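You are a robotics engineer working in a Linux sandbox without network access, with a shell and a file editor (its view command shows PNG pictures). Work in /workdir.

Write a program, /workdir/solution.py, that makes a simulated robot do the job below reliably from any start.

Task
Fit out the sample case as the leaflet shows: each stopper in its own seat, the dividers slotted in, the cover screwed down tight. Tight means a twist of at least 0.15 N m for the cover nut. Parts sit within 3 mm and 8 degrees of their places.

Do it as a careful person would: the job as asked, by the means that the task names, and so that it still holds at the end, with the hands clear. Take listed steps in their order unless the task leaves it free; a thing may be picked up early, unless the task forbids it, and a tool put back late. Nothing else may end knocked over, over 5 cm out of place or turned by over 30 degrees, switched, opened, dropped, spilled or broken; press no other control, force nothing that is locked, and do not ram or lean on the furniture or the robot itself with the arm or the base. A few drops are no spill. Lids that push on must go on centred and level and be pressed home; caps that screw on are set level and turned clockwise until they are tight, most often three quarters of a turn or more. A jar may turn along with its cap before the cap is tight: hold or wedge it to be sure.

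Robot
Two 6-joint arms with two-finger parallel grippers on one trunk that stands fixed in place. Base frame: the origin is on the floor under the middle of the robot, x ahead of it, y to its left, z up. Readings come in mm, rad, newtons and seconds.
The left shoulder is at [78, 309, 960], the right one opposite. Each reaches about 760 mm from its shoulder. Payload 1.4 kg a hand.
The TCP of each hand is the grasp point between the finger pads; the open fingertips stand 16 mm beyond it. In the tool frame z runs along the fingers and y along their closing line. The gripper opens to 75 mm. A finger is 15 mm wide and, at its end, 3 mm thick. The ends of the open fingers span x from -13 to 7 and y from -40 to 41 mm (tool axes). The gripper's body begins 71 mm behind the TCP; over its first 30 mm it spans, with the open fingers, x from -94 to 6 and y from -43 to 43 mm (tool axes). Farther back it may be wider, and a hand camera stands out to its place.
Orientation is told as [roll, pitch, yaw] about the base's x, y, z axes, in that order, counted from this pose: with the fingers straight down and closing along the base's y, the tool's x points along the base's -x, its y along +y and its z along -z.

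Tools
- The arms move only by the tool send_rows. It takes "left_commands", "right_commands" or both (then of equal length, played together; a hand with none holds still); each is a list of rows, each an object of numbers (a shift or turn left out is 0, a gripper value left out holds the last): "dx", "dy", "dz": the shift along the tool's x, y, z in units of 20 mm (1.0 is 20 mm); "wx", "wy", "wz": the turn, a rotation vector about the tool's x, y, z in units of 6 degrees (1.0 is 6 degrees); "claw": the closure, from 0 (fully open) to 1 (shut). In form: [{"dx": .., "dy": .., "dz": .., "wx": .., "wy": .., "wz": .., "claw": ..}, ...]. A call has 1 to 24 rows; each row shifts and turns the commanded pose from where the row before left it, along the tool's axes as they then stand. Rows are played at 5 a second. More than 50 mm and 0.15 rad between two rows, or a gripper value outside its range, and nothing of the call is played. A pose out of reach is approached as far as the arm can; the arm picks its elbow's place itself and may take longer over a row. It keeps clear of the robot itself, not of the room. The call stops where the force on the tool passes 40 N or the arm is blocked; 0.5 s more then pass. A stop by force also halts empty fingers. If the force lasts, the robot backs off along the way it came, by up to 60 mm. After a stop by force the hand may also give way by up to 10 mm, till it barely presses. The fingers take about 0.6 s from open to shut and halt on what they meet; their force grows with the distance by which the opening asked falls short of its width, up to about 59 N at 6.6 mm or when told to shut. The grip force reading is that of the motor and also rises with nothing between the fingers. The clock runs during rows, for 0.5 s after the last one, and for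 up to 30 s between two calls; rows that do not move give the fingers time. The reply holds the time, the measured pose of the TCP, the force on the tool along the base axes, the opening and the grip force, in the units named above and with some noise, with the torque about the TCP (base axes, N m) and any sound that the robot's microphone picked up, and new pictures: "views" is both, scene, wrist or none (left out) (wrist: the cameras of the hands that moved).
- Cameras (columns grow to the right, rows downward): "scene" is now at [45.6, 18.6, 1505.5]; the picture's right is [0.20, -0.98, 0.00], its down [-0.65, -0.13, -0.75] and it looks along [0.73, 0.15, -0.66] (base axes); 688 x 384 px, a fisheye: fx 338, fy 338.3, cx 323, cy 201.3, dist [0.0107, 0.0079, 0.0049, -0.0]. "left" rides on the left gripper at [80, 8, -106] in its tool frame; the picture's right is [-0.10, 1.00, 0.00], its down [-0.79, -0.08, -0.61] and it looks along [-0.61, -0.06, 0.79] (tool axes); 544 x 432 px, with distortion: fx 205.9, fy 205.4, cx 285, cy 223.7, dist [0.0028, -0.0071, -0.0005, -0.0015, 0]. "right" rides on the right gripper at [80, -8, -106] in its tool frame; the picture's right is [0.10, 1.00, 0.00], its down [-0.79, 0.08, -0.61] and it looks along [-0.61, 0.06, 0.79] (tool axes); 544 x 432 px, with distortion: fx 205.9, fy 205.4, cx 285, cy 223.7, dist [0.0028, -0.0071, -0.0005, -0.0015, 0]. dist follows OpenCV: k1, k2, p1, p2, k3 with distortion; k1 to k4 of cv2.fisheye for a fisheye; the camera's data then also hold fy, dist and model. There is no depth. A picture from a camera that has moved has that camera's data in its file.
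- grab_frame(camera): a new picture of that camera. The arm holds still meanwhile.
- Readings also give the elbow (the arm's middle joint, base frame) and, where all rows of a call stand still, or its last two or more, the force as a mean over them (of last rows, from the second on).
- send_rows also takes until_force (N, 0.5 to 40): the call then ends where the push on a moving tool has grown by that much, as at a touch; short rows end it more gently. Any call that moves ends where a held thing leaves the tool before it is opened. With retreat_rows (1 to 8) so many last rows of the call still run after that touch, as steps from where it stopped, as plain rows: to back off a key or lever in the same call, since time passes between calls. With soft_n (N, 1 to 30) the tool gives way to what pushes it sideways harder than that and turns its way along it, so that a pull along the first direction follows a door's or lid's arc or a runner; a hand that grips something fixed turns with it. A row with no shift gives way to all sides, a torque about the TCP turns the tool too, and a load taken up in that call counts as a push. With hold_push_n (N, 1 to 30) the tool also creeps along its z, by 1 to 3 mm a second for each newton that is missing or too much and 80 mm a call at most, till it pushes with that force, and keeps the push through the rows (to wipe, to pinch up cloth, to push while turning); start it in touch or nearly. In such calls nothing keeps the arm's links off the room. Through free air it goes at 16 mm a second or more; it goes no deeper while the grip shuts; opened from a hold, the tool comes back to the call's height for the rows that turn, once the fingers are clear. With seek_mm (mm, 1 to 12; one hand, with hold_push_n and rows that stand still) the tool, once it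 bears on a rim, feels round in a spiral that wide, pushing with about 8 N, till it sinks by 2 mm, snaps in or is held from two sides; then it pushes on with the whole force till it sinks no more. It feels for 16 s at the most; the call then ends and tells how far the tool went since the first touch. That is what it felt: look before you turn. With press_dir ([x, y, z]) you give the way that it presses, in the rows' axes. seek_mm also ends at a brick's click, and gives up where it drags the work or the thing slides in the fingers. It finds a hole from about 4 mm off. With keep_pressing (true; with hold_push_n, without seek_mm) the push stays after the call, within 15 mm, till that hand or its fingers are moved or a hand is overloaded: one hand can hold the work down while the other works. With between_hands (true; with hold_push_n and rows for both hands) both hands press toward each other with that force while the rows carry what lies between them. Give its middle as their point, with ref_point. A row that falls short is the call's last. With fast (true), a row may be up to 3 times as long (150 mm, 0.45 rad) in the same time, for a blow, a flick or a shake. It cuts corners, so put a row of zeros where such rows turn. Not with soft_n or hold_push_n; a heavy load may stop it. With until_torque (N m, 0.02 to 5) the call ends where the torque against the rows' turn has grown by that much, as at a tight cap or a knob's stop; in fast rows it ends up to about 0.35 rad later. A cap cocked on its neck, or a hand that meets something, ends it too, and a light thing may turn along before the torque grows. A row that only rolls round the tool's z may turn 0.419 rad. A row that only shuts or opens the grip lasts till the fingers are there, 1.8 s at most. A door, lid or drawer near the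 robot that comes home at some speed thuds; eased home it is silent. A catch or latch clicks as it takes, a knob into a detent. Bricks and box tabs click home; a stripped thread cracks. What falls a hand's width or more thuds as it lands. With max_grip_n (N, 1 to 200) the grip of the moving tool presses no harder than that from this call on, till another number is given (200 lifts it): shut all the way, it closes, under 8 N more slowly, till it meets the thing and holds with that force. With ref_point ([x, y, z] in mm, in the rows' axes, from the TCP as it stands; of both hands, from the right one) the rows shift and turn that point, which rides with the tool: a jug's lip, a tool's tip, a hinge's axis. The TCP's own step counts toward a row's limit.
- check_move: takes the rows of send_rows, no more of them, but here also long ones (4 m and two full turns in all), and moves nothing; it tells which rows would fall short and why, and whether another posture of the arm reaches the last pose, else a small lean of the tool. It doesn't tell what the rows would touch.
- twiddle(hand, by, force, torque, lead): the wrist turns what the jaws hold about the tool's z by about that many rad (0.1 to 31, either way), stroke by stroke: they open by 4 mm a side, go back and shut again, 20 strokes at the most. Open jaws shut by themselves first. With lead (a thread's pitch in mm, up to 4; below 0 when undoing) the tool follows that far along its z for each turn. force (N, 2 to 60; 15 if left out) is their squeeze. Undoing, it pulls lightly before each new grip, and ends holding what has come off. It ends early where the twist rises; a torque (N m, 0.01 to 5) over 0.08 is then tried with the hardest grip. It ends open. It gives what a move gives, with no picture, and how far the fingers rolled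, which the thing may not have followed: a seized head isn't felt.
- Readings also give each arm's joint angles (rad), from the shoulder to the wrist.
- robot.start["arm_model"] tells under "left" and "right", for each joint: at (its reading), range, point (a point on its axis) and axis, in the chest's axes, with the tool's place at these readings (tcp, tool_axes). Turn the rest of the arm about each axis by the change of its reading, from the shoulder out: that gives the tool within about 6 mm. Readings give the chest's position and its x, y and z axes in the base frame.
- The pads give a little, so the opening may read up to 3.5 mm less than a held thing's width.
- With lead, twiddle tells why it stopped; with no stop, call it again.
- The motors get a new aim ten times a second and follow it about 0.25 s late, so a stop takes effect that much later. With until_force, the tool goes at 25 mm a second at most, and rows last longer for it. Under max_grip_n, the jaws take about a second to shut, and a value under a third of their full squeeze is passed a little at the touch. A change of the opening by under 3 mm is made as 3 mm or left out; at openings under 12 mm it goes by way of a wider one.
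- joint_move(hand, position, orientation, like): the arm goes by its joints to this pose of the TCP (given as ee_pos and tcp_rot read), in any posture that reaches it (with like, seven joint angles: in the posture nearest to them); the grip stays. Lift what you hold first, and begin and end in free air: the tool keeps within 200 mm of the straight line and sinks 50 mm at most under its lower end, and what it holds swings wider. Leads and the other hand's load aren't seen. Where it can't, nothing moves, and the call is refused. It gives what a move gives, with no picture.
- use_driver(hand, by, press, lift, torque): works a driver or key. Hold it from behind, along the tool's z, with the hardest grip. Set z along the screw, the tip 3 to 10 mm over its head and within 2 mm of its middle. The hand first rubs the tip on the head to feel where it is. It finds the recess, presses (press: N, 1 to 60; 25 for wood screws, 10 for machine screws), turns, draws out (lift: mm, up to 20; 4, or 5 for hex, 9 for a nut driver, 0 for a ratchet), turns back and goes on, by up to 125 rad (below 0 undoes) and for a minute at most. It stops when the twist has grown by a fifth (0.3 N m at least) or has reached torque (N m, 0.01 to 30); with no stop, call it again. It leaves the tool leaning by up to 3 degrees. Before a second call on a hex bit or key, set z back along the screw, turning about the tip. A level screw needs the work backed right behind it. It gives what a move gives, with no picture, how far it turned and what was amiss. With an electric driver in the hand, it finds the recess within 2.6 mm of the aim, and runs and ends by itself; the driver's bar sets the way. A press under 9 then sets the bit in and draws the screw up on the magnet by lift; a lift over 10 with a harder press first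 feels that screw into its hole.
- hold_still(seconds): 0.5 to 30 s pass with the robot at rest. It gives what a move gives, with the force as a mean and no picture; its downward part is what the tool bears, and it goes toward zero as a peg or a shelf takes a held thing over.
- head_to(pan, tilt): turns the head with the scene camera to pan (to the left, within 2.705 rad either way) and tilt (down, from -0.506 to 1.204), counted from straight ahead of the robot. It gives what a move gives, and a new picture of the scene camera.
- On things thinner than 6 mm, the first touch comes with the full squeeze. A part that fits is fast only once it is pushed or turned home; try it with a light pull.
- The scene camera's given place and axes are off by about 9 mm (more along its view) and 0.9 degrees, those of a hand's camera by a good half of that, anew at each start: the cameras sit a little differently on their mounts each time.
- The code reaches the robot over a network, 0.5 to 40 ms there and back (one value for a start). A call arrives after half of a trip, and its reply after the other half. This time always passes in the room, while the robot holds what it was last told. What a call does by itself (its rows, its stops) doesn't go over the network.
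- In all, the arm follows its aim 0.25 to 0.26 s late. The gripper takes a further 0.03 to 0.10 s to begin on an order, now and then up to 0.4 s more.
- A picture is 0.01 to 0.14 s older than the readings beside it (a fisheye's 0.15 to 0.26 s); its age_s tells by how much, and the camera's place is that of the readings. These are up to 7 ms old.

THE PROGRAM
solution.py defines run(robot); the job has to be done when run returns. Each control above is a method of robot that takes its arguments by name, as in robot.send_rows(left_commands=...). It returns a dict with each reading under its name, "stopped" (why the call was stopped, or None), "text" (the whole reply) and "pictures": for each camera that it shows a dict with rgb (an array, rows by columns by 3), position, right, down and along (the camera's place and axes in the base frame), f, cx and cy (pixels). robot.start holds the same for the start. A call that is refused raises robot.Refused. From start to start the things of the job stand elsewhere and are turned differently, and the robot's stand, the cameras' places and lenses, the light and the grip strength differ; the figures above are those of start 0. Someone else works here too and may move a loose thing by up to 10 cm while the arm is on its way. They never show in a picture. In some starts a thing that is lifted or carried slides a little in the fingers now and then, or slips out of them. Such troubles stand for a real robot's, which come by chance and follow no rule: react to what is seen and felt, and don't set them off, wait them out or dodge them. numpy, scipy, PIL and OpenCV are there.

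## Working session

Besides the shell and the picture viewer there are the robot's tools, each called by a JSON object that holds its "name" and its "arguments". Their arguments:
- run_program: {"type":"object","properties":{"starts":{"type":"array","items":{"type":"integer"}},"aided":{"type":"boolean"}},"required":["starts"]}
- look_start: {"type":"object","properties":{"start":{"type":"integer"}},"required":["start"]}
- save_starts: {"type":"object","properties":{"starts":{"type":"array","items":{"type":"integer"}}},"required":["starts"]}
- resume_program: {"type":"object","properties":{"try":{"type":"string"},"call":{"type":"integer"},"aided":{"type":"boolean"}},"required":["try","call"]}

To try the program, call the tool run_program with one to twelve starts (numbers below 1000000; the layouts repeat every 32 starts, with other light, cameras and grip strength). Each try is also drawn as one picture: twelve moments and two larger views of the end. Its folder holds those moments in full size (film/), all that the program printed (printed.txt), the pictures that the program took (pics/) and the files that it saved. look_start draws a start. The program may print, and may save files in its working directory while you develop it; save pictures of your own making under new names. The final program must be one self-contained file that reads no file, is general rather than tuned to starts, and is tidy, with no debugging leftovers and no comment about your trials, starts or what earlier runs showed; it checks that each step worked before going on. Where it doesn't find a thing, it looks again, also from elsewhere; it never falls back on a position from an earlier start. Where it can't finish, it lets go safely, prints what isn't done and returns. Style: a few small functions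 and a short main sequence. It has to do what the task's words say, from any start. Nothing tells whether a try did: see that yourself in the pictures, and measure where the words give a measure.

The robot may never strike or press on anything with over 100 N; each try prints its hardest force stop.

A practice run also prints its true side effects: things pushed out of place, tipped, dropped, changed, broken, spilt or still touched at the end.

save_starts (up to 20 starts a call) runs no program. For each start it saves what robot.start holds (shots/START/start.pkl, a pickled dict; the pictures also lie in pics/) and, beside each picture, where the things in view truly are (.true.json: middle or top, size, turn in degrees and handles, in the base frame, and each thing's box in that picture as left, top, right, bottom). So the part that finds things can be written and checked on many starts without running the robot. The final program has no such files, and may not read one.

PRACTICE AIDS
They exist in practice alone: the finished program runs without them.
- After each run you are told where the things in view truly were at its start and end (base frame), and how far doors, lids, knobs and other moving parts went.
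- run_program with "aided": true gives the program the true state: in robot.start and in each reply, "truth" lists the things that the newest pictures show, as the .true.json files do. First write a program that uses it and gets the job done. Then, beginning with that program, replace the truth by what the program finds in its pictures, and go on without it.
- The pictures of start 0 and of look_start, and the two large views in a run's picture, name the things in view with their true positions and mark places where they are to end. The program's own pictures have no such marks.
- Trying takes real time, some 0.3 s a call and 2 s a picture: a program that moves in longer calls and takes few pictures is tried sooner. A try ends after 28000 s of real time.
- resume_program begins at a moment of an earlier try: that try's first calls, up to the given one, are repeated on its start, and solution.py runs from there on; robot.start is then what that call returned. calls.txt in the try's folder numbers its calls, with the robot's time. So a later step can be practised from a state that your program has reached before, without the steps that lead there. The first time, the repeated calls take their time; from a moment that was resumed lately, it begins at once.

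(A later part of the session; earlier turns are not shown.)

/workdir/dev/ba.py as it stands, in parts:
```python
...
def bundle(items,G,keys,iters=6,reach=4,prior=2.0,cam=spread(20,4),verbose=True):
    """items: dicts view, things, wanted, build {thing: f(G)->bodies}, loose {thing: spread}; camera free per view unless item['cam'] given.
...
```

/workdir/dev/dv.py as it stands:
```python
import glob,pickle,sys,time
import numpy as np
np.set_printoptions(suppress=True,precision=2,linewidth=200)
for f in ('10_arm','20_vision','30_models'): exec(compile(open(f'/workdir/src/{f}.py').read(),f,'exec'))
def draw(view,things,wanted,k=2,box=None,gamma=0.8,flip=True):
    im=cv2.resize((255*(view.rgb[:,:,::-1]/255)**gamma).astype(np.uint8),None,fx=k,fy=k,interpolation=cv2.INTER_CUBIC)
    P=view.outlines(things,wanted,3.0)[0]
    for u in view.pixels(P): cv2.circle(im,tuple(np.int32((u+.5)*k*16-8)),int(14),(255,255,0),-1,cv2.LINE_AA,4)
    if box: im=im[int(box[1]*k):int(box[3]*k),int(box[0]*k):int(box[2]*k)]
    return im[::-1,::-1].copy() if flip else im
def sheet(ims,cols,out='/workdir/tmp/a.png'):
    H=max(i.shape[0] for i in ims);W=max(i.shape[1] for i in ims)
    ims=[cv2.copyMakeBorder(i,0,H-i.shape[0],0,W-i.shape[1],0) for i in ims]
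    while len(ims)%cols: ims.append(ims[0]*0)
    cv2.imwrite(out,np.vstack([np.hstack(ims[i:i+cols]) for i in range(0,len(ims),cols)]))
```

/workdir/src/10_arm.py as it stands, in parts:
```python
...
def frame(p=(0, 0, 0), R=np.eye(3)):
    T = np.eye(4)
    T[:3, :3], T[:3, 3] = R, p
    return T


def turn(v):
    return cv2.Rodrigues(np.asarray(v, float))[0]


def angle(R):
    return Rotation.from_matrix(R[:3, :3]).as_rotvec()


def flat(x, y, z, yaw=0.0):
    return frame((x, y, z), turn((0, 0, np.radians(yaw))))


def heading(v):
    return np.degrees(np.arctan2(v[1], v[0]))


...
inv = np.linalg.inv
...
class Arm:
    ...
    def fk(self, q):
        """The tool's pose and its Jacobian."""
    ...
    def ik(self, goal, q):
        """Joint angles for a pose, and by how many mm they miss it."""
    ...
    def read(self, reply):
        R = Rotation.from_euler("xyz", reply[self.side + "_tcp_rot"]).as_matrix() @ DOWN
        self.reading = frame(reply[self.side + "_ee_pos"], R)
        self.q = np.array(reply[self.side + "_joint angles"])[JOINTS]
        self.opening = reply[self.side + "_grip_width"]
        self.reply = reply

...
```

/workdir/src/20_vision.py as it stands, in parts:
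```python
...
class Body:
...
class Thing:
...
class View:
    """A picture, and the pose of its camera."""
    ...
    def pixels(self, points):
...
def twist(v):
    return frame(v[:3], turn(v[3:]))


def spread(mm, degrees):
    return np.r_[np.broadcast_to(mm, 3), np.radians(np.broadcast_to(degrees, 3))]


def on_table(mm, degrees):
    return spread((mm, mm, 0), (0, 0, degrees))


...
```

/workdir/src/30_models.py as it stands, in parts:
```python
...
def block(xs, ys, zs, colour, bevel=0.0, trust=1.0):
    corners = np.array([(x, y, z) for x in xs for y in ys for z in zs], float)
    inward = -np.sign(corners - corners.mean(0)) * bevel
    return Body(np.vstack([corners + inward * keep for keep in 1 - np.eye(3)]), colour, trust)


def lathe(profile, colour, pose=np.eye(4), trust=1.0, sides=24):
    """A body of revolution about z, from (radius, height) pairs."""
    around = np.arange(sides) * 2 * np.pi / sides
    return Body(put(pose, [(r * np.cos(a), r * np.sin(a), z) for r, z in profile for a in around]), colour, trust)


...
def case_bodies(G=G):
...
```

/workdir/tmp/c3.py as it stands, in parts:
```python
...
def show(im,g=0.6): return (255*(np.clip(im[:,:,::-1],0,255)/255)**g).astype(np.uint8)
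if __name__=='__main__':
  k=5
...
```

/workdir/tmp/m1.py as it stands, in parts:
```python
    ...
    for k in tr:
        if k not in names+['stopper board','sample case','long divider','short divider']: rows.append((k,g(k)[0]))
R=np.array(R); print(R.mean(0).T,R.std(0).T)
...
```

View /workdir/tmp/a.png

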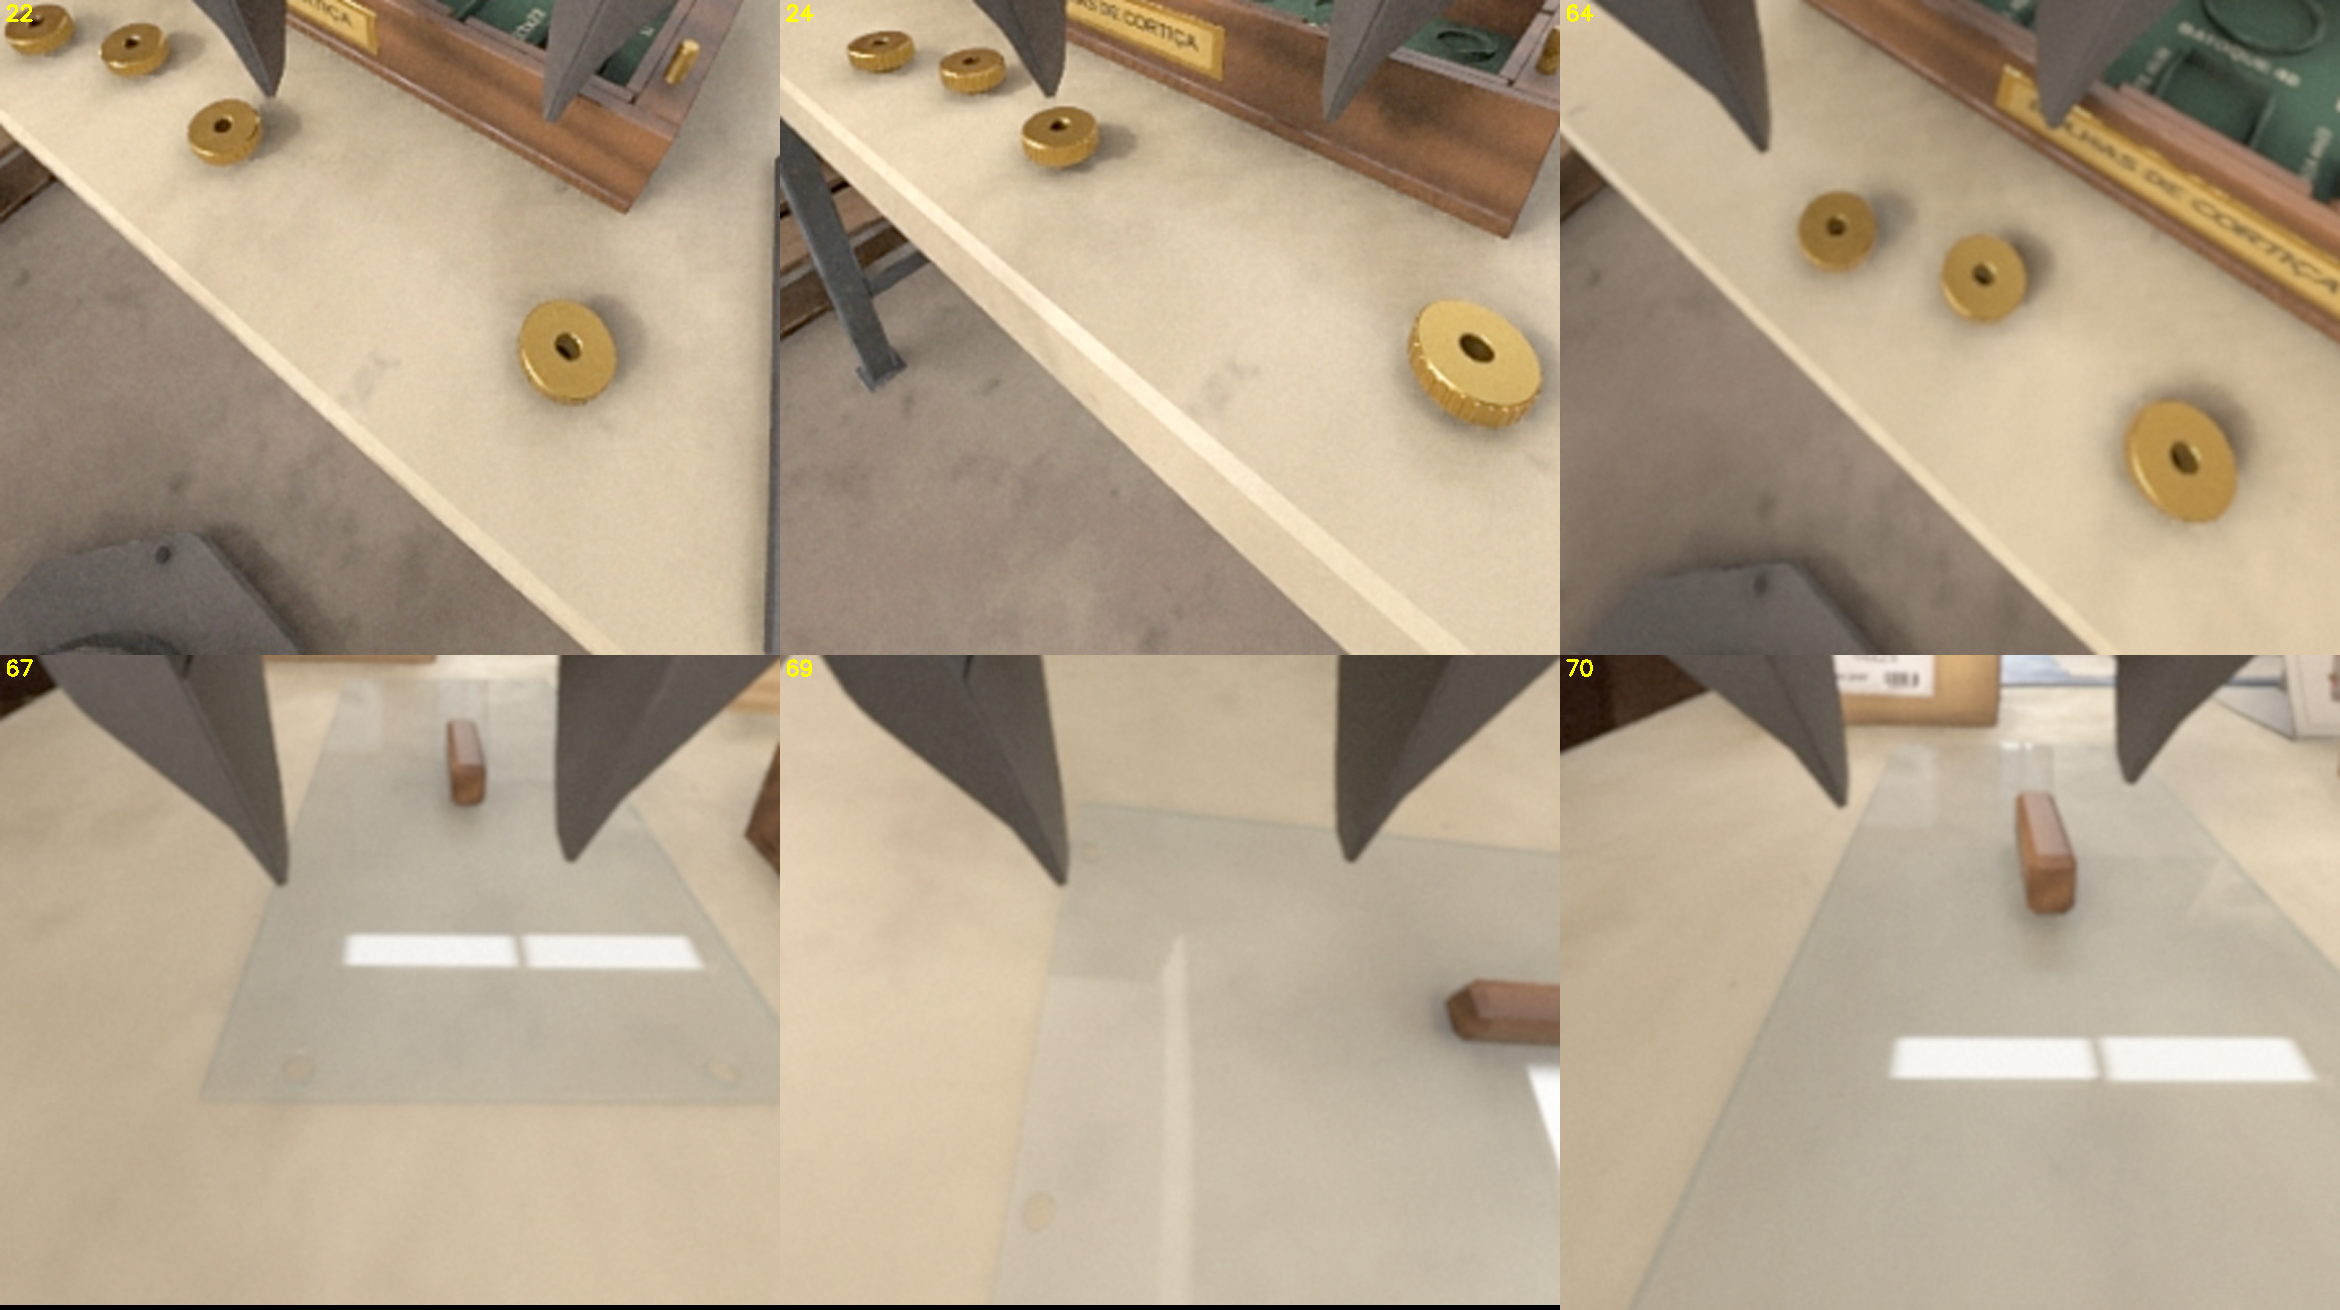

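```bash
cd /workdir
cat > dev/cal.py <<'E'
exec(open('/workdir/dev/ba.py').read())
from scipy.optimize import least_squares
def fingers(w):
    rows=[(16,(5.5,-5.2),(0,2.8)),(2.5,(5.5,-18.9),(.3,5.2)),(-10.2,(5.5,-28),(.56,7.5)),(-45,(5.5,-65),(4,21.8)),(-62,(6,-80),(3,27))]
    P=lambda side,rows,trust: Body([(x, side * (y+w/2), z) for z, xs, ys in rows for x in xs for y in ys], "hand",trust)
    return [P(s,rows[a:b],t) for s in (-1,1) for a,b,t in ((0,3,1),(2,4,1),(3,5,0))]+[block((-94, 9), (-62, 62), (-120, -57), "hand", 0.1,trust=0)]
class Rb: pass
def dataset():
    try: return pickle.load(open('/workdir/tmp/cal.pkl','rb'))
    except FileNotFoundError: pass
    C=pickle.load(open('tmp/casecams.pkl','rb')); out={}
    FAR=Thing('bg',[block((-3000,3000),(-3000,3000),(700,740),'table',trust=0)])
    for run in ('010_start0','010_start4'):
        S=pickle.load(open(f'runs/{run}/shots.pkl','rb')); rb=Rb(); rb.start=pickle.load(open(f'shots/{run.split("start")[1]}/start.pkl','rb'))
        arms={s:Arm(rb,s) for s in ('right','left')}; eye={}
        for s in S[1:]: s['q']=arms[s['side']].ik(s['T'],s['q'])[0]
        for side in arms:
            E=[]
            for s in S:
                if s['side']==side and s['w']>5:
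                    v=View(s['pic']); h=Thing('h',fingers(s['w']),s['T']); fit(v,[FAR,h],{h:spread(6,0.4)}); e=inv(h.pose)@v.pose
                    if h.match>0.5: E.append(np.r_[e[:3,3],angle(e)])
            E=np.array(E); print(run,side,len(E),np.median(E,0),E.std(0)*[1,1,1,57,57,57]); eye[side]=twist(np.median(E,0))
        D=[(S[i],inv(cp)@cam) for r,i,cam,cp in C if r==run]; cp=[cp for r,i,cam,cp in C if r==run][0]
        def tool_of(x,s):
            y=x[3:15] if s['side']=='right' else x[15:]
            return arms[s['side']].fk(s['q']+y[:6]*0.025)[0]@twist(y[6:]*spread(1.5,0.4))
        def res(x):
            out=[]
            for s,c in D:
                P=tool_of(x,s); Pt=cp@flat(x[0]*10,x[1]*10,0,x[2]*2)@c@inv(eye[s['side']])
                out.append(np.r_[Pt[:3,3]-P[:3,3],angle(Pt@inv(P))*250])
            return np.r_[np.ravel(out),x]
        r=least_squares(res,np.zeros(27),loss='cauchy',f_scale=2); x=r.x; print(x[:3],x[3:9]*25,x[9:15]*spread(1.5,0.4*57),x[15:21]*25,x[21:]*spread(1.5,0.4*57),np.median(np.abs(r.fun[:-27].reshape(-1,6)),0)*1.48)
        for s in S[1:]: s['tool']=tool_of(x,s); s['cam']=s['tool']@eye[s['side']]
        out[run]=S
    pickle.dump(out,open('/workdir/tmp/cal.pkl','wb')); return out
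DS=dataset()
E
time python3 dev/cal.py
```

```text
010_start0 right 40 [ 75.88  -3.49 -97.32  -0.53  -0.49   1.41] [0.12 0.13 0.24 0.04 0.08 0.06]
010_start0 left 25 [  74.43   12.04 -103.18   -0.5    -0.55    1.6 ] [0.11 0.13 0.16 0.07 0.05 0.05]
[-0.05  0.72  0.11] [ 20.08   3.81  -2.49  -8.55  22.02 -11.4 ] [ 0.34  0.16 -0.25  0.13 -0.39 -0.06] [  8.82  19.97 -24.26  34.29  67.38 -31.89] [ 0.25 -0.6  -0.8  -0.1  -0.16  0.14] [0.72 1.31 0.9  1.   0.56 1.12]
010_start4 right 35 [  87.51   -8.95 -107.51   -0.53   -0.49    1.41] [0.13 0.11 0.28 0.06 0.04 0.04]
010_start4 left 23 [  77.71   11.38 -108.53   -0.5    -0.54    1.6 ] [0.16 0.14 0.31 0.06 0.06 0.04]
[ 0.   -0.23 -0.12] [-17.7    9.72  -4.69  20.27 -19.81  -7.37] [-0.13  0.34 -0.34 -0.04 -0.14 -0.05] [ -8.27  12.19  -7.07  10.67 -12.39  53.92] [ 0.52 -0.51 -2.86 -0.03 -0.13 -0.08] [0.79 1.33 0.89 0.58 0.95 0.83]
real	0m7.803s
user	0m11.103s
sys	0m0.170s
```

```bash
cd /workdir; cat > tmp/m2.py <<'E'
exec(open('dev/cal.py').read())
G=dict(bx0=-70,bx1=62,by=130,bh=8,bung=40,bungt=36,bungh=25,tap=22,tapt=18,taph=33,me=31,meh=9,mes=19,met=33,pl=29,plh=10,pls=19,plt=32,wo=34,woh=12,wos=19,wot=34,d0=24,d1=23,d2=22,d3=25,d4=30,l0=45,l1=44,l2=33,l3=54,l4=48,ch=1)
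def tb(G):
    b=[block((G['bx0'],G['bx1']),(-G['by'],G['by']),(0,G['bh']),'board',0.7)]; z=G['bh']; c=G['ch']
    cyl=lambda d,d2,z0,z1,c=c:[(d/2-c,z0),(d/2,z0+c),(d2/2,z1-c),(d2/2-c,z1)]
    for k,(y,col) in enumerate(zip((102,51,0,-51,-102),('cork','brown','cork','pale','cork'))):
        d,l=G[f'd{k}'],G[f'l{k}']; b.append(lathe(cyl(d,d,-l/2,l/2),col,frame((-36,y,z+d/2),turn((0,np.pi/2,0)))))
    b.append(lathe(cyl(G['bung'],G['bungt'],0,G['bungh']),'cork',flat(36,102,z)))
    b.append(lathe(cyl(G['tap'],G['tapt'],0,G['taph']),'cork',flat(36,-51,z)))
    for k,y,col in (('me',51,'brass'),('pl',0,'black'),('wo',-102,'wood')):
        b+=[lathe(cyl(G[k],G[k],0,G[k+'h']),col,flat(36,y,z)),lathe(cyl(G[k+'s'],G[k+'s'],G[k+'h']-1,G[k+'t']),'pale',flat(36,y,z))]
    return b
items=[]
for run,S in DS.items():
    tr={t['name']:t for t in S[25]['truth']}; c=(np.array(tr['plastic-top stopper']['centre'])+tr['short wine cork']['centre'])/2
    tray=Thing('tray',tb(G),flat(c[0],c[1],740,tr['jar bung']['yaw']+90))
    for s in S:
        if s['tag']!='tray': continue
        v=View(s['pic'],s['cam']); h=Thing('h',fingers(s['w']),s['tool']); p0=tray.pose
        fit(v,[TABLE_THING,tray,h],{tray:on_table(6,1.5)} if s is S[25] else {},[tray],(s['tool'],spread(1.5,0.3),[h]))
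        print(run,(h.place-s['tool'][:3,3]),np.degrees(angle(h.pose@inv(s['tool']))),round(tray.seen),round(tray.match,2),tray.place-p0[:3,3])
        items.append(dict(view=v,things=[TABLE_THING,tray,h],wanted=[tray],build={tray:tb},cam=spread(2,0.5)))
keys=[k for k in G if k!='bh']; GAIN=3
bundle(items,G,keys,6,6,verbose=False);bundle(items,G,keys,6,4,verbose=False);bundle(items,G,keys,4,3)
sheet([draw(I['view'],I['things'],I['wanted'],1.7,(0,0,544,260)) for I in (items[1],items[4],items[9],items[12],items[16],items[18])],2)
E
time python3 tmp/m2.py
```

```text
010_start0 [-0.2  -0.25  1.34] [ 0.28  0.07 -0.02] 509 0.65 [3.28 4.04 0.  ]
010_start0 [-0.3  -0.86  1.58] [ 0.3  -0.   -0.13] 601 0.73 [0. 0. 0.]
010_start0 [-0.67 -0.96  2.17] [ 0.49 -0.1  -0.18] 611 0.7 [0. 0. 0.]
010_start0 [-1.68 -0.94  1.47] [ 0.43  0.07 -0.05] 485 0.68 [0. 0. 0.]
010_start0 [-2.32 -0.66  2.08] [ 0.12 -0.23  0.16] 513 0.69 [0. 0. 0.]
010_start0 [-2.43  1.76  2.2 ] [ 0.32 -0.23  0.09] 520 0.74 [0. 0. 0.]
010_start0 [-0.06 -0.52  2.39] [ 0.33  0.08 -0.35] 489 0.72 [0. 0. 0.]
010_start0 [-0.19  1.16  2.79] [ 0.44  0.15 -0.01] 503 0.69 [0. 0. 0.]
010_start0 [-0.31 -1.14  2.36] [ 0.27  0.04 -0.24] 358 0.64 [0. 0. 0.]
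010_start0 [-1.63 -1.56  1.61] [ 0.36 -0.05 -0.28] 362 0.57 [0. 0. 0.]
010_start4 [0.23 0.33 2.6 ] [-0.    0.1   0.03] 544 0.73 [-3.63 -5.31  0.  ]
010_start4 [-0.27 -2.98  1.71] [ 0.   -0.01 -0.38] 595 0.71 [0. 0. 0.]
010_start4 [ 0.3  -2.45  3.03] [ 0.04 -0.12 -0.38] 556 0.73 [0. 0. 0.]
010_start4 [-1.52 -2.53  1.66] [ 0.21  0.02 -0.37] 540 0.65 [0. 0. 0.]
010_start4 [-2.43 -3.16  1.57] [ 0.05 -0.21 -0.16] 521 0.73 [0. 0. 0.]
010_start4 [-0.64 -1.86  2.64] [ 0.22 -0.48 -0.13] 500 0.77 [0. 0. 0.]
010_start4 [ 0.79 -2.81  2.7 ] [ 0.13 -0.07 -0.38] 503 0.74 [0. 0. 0.]
010_start4 [0.73 0.48 3.26] [ 0.13  0.27 -0.1 ] 528 0.7 [0. 0. 0.]
010_start4 [-0.97 -1.26  2.65] [ 0.03  0.03 -0.22] 411 0.68 [0. 0. 0.]
010_start4 [-0.33 -2.41  2.95] [ 0.09  0.08 -0.43] 448 0.66 [0. 0. 0.]
rms 0.217 weight 0.545 {'bx0': '-69.47±0.03', 'bx1': '69.50±0.06', 'by': '124.28±0.04', 'bung': '40.05±0.09', 'bungt': '35.65±0.13', 'bungh': '25.50±0.11', 'tap': '21.99±0.08', 'tapt': '18.32±0.10', 'taph': '33.24±0.11', 'me': '30.26±0.09', 'meh': '13.39±0.11', 'mes': '19.37±0.07', 'met': '32.56±0.11', 'pl': '28.38±0.07', 'plh': '12.24±0.11', 'pls': '19.51±0.07', 'plt': '31.33±0.13', 'wo': '33.48±0.07', 'woh': '14.44±0.09', 'wos': '19.50±0.06', 'wot': '33.66±0.10', 'd0': '24.09±0.05', 'd1': '23.06±0.04', 'd2': '22.08±0.05', 'd3': '25.03±0.03', 'd4': '29.95±0.04', 'l0': '44.71±0.09', 'l1': '43.43±0.08', 'l2': '32.64±0.08', 'l3': '53.68±0.07', 'l4': '47.69±0.07', 'ch': '0.92±0.04'}
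real	0m41.144s
user	0m42.231s
sys	0m0.148s
```

View /workdir/tmp/a.png

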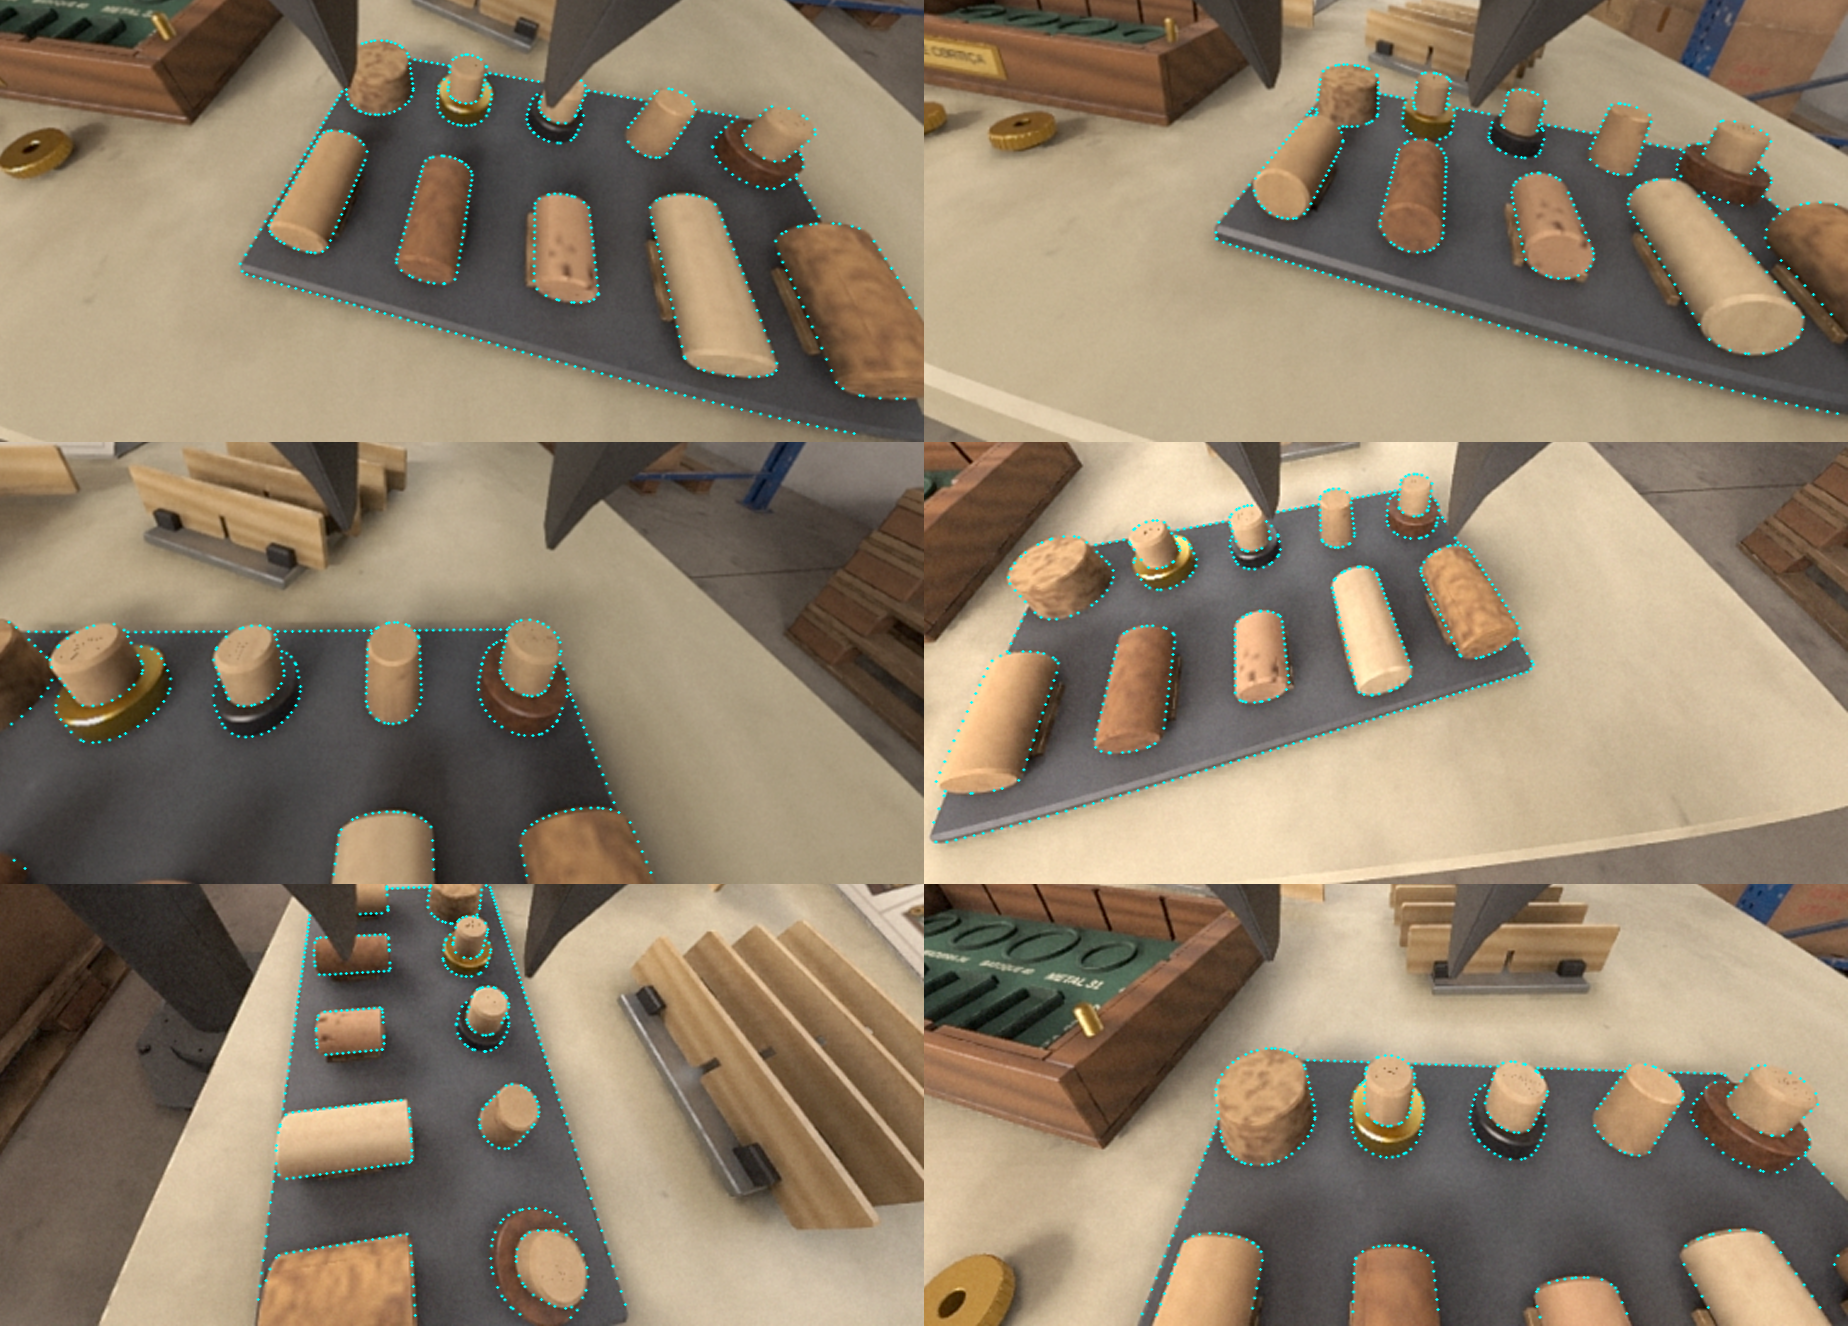

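```bash
cd /workdir; cat > tmp/m3.py <<'E'
exec(open('dev/cal.py').read())
from functools import partial
G=dict(rx=68,ry=50,rh=8,cy=38,cw=7,c0=2.5,c1=8,ch=20,lx=14,ly=75,lcy=60,nd=24,n0=5,n1=12,nc=12,nh=5.5,hx=7,hy=28,h0=3,h1=25,hb=2.5,sx=78,sy=166,st=3,nt=18.5)
def rb(G):
    b=[block((-G['rx'],G['rx']),(-G['ry'],G['ry']),(0,G['rh']),'steel',0.7)]
    for x in (-54,-18,18,54):
        b+=[block((x+s*G['c0'],x+s*G['c1']),(t*G['cy']-G['cw'],t*G['cy']+G['cw']),(G['rh']-1,G['ch']),'black',0.7) for s in (-1,1) for t in (-1,1)]
    return b
def lb(G):
    return [block((-G['lx'],G['lx']),(-G['ly'],G['ly']),(0,G['rh']),'steel',0.7)]+[block((s*G['c0'],s*G['c1']),(t*G['lcy']-G['cw'],t*G['lcy']+G['cw']),(G['rh']-1,G['ch']),'black',0.7) for s in (-1,1) for t in (-1,1)]
def sd(G): return [block((-2,2),(s*2.3,s*71.5),(0,37),'ply',0.2) for s in (-1,1)]+[block((-2,2),(-71.5,71.5),(G['nt'],37),'ply',0.2)]
def ld(G): return [block((-2,2),(-151.5,151.5),(0,18.5),'ply',0.2)]+[block((-2,2),(max(y-27.7,-151.5) if y>-100 else -151.5,y+27.7 if y<100 else 151.5),(0,37),'ply',0.2) for y in (-120,-60,0,60,120)]
def nb(G): return [lathe([(G['nd']/2-.7,G['n0']),(G['nd']/2,G['n0']+.7),(G['nd']/2,G['n1']-.7),(G['nd']/2-.7,G['n1'])],'brass'),lathe([(G['nc']/2,0),(G['nc']/2,G['n0']+1)],'brass',trust=0.3),lathe([(G['nh']/2,G['n1']-0.5),(G['nh']/2,G['n1']+0.02)],'slot',trust=0.7,sides=12)]
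if __name__=='__main__':
  items=[]
  for run,S in DS.items():
    tr=S[0]['truth']; sdv=sorted([t for t in tr if t['name']=='short divider'],key=lambda t:t['centre'][0]); c=np.mean([t['centre'] for t in sdv],0); yaw=heading(np.subtract(sdv[3]['centre'],sdv[0]['centre']))
    rack=Thing('rack',rb(G),flat(c[0],c[1],740,yaw)); D=[Thing('d',sd(G),rack.pose@flat(x,0,8)) for x in (-54,-18,18,54)]
    t=[t for t in tr if t['name']=='long divider'][0]; lr=Thing('lr',lb(G),flat(*t['centre'][:2],740,t['yaw']+90)); L=Thing('l',ld(G),lr.pose@flat(0,0,8))
    t=[t for t in tr if t['name']=='sample case'][0]; G0=dict(top=45.4, floor=7.7, inx=68.0, iny=148.0, outx=78.0, outy=166.0, bevel=.7, sx=55.0, sy=158.0); case=Thing('case',case_bodies(G0),flat(*t['centre'][:2],740,t['yaw']+90))
    for i,s in enumerate(S):
        if i not in (7,9,10,12,13,17,25,31,32,33,34,35,36,37,38,39,40,41,53,58,71): continue
        v=View(s['pic'],s['cam']); h=Thing('h',fingers(s['w']),s['tool']); things=[TABLE_THING,rack,lr,L,case,h]+D
        for W in ([rack]+D,[lr,L]):
            v=View(s['pic'],s['cam']); h=Thing('h',fingers(s['w']),s['tool']); things=[TABLE_THING,rack,lr,L,case,h]+D
            fit(v,things,{},W,(s['tool'],spread(5,0.7),[h]))
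            if W[0].seen>25: items.append(dict(view=v,things=things,wanted=W,build={rack:rb,lr:lb,**{d:sd for d in D}},cam=spread(3,0.5))); print(run,i,W[0].name,h.place-s['tool'][:3,3],[(round(w.seen),round(w.match,2)) for w in W])
  keys=['rx','ry','cy','cw','c1','ch','lx','ly','lcy','nt']; GAIN=3
  bundle(items,G,keys,6,7,verbose=False);bundle(items,G,keys,6,4,verbose=False);bundle(items,G,keys,4,3)
  def crop(I,k=2.6):
    u=I['view'].pixels(I['wanted'][0].place); x0=int(np.clip(u[0]-90,0,364)); y0=int(np.clip(u[1]-70,0,292)); return draw(I['view'],I['things'],I['wanted'],k,(x0,y0,x0+180,y0+140))
  sheet([crop(I) for I in sorted(items,key=lambda I:-I['w'])[::2][:16]],4)
E
time python3 tmp/m3.py | cut -c1-250 | tail -22
```

```text
010_start4 13 lr [0.79 2.77 1.39] [(37, np.float64(0.2)), (66, np.float64(0.54))]
010_start4 17 rack [ 2.21 -1.16  2.09] [(44, np.float64(0.7)), (18, np.float64(0.38)), (24, np.float64(0.33)), (6, np.float64(0.0)), (0, np.float64(0.0))]
010_start4 17 lr [2.19 2.74 1.11] [(46, np.float64(0.63)), (106, np.float64(0.6))]
010_start4 25 rack [4.97 6.05 5.59] [(46, np.float64(0.45)), (31, np.float64(0.29)), (8, np.float64(0.55)), (9, np.float64(0.67)), (32, np.float64(0.91))]
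010_start4 25 lr [0.54 2.58 3.74] [(29, np.float64(0.75)), (44, np.float64(0.66))]
010_start4 31 rack [2.55 1.46 2.75] [(59, np.float64(0.15)), (59, np.float64(0.74)), (19, np.float64(0.55)), (9, np.float64(0.67)), (18, np.float64(0.86))]
010_start4 32 rack [1.62 6.3  5.25] [(69, np.float64(0.15)), (54, np.float64(0.54)), (23, np.float64(0.62)), (17, np.float64(0.8)), (13, np.float64(0.81))]
010_start4 33 rack [1.33 4.29 4.3 ] [(44, np.float64(0.19)), (45, np.float64(0.79)), (13, np.float64(0.81)), (9, np.float64(0.75)), (21, np.float64(0.75))]
010_start4 34 rack [4.43 3.12 6.32] [(51, np.float64(0.5)), (48, np.float64(0.49)), (9, np.float64(0.75)), (9, np.float64(0.58)), (14, np.float64(0.76))]
010_start4 35 rack [1.81 6.51 3.33] [(70, np.float64(0.08)), (82, np.float64(0.61)), (19, np.float64(0.82)), (14, np.float64(0.82)), (43, np.float64(0.91))]
010_start4 35 lr [-0.8   6.09  3.03] [(26, np.float64(0.28)), (52, np.float64(0.76))]
010_start4 36 rack [2.86 3.29 6.77] [(136, np.float64(0.37)), (75, np.float64(0.36)), (97, np.float64(0.24)), (68, np.float64(0.39)), (61, np.float64(0.89))]
010_start4 37 rack [2.52 8.12 5.94] [(140, np.float64(0.34)), (85, np.float64(0.62)), (85, np.float64(0.35)), (84, np.float64(0.39)), (82, np.float64(0.47))]
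010_start4 38 rack [1.29 2.88 1.3 ] [(69, np.float64(0.1)), (81, np.float64(0.74)), (22, np.float64(0.64)), (13, np.float64(0.81)), (40, np.float64(0.93))]
010_start4 39 rack [1.51 6.43 1.46] [(101, np.float64(0.2)), (59, np.float64(0.55)), (64, np.float64(0.42)), (66, np.float64(0.45)), (68, np.float64(0.62))]
010_start4 39 lr [-1.06  4.83  4.09] [(36, np.float64(0.67)), (76, np.float64(0.58))]
010_start4 40 lr [-0.9   6.82  2.28] [(52, np.float64(0.75)), (97, np.float64(0.56))]
010_start4 41 lr [2.07 3.01 3.72] [(52, np.float64(0.38)), (113, np.float64(0.72))]
010_start4 53 lr [0.27 3.61 2.52] [(46, np.float64(0.51)), (107, np.float64(0.59))]
010_start4 58 lr [-0.35  3.41  3.82] [(27, np.float64(0.17)), (77, np.float64(0.61))]
010_start4 71 lr [1.21 0.48 4.88] [(48, np.float64(0.37)), (105, np.float64(0.56))]
rms 0.259 weight 0.353 {'rx': '71.76±0.06', 'ry': '54.58±0.10', 'cy': '45.16±0.05', 'cw': '8.18±0.05', 'c1': '8.34±0.04', 'ch': '19.60±0.07', 'lx': '18.24±0.10', 'ly': '69.58±0.21', 'lcy': '59.71±0.13', 'nt': '18.59±0.35'}
real	0m19.867s
user	0m23.083s
sys	0m0.289s
```

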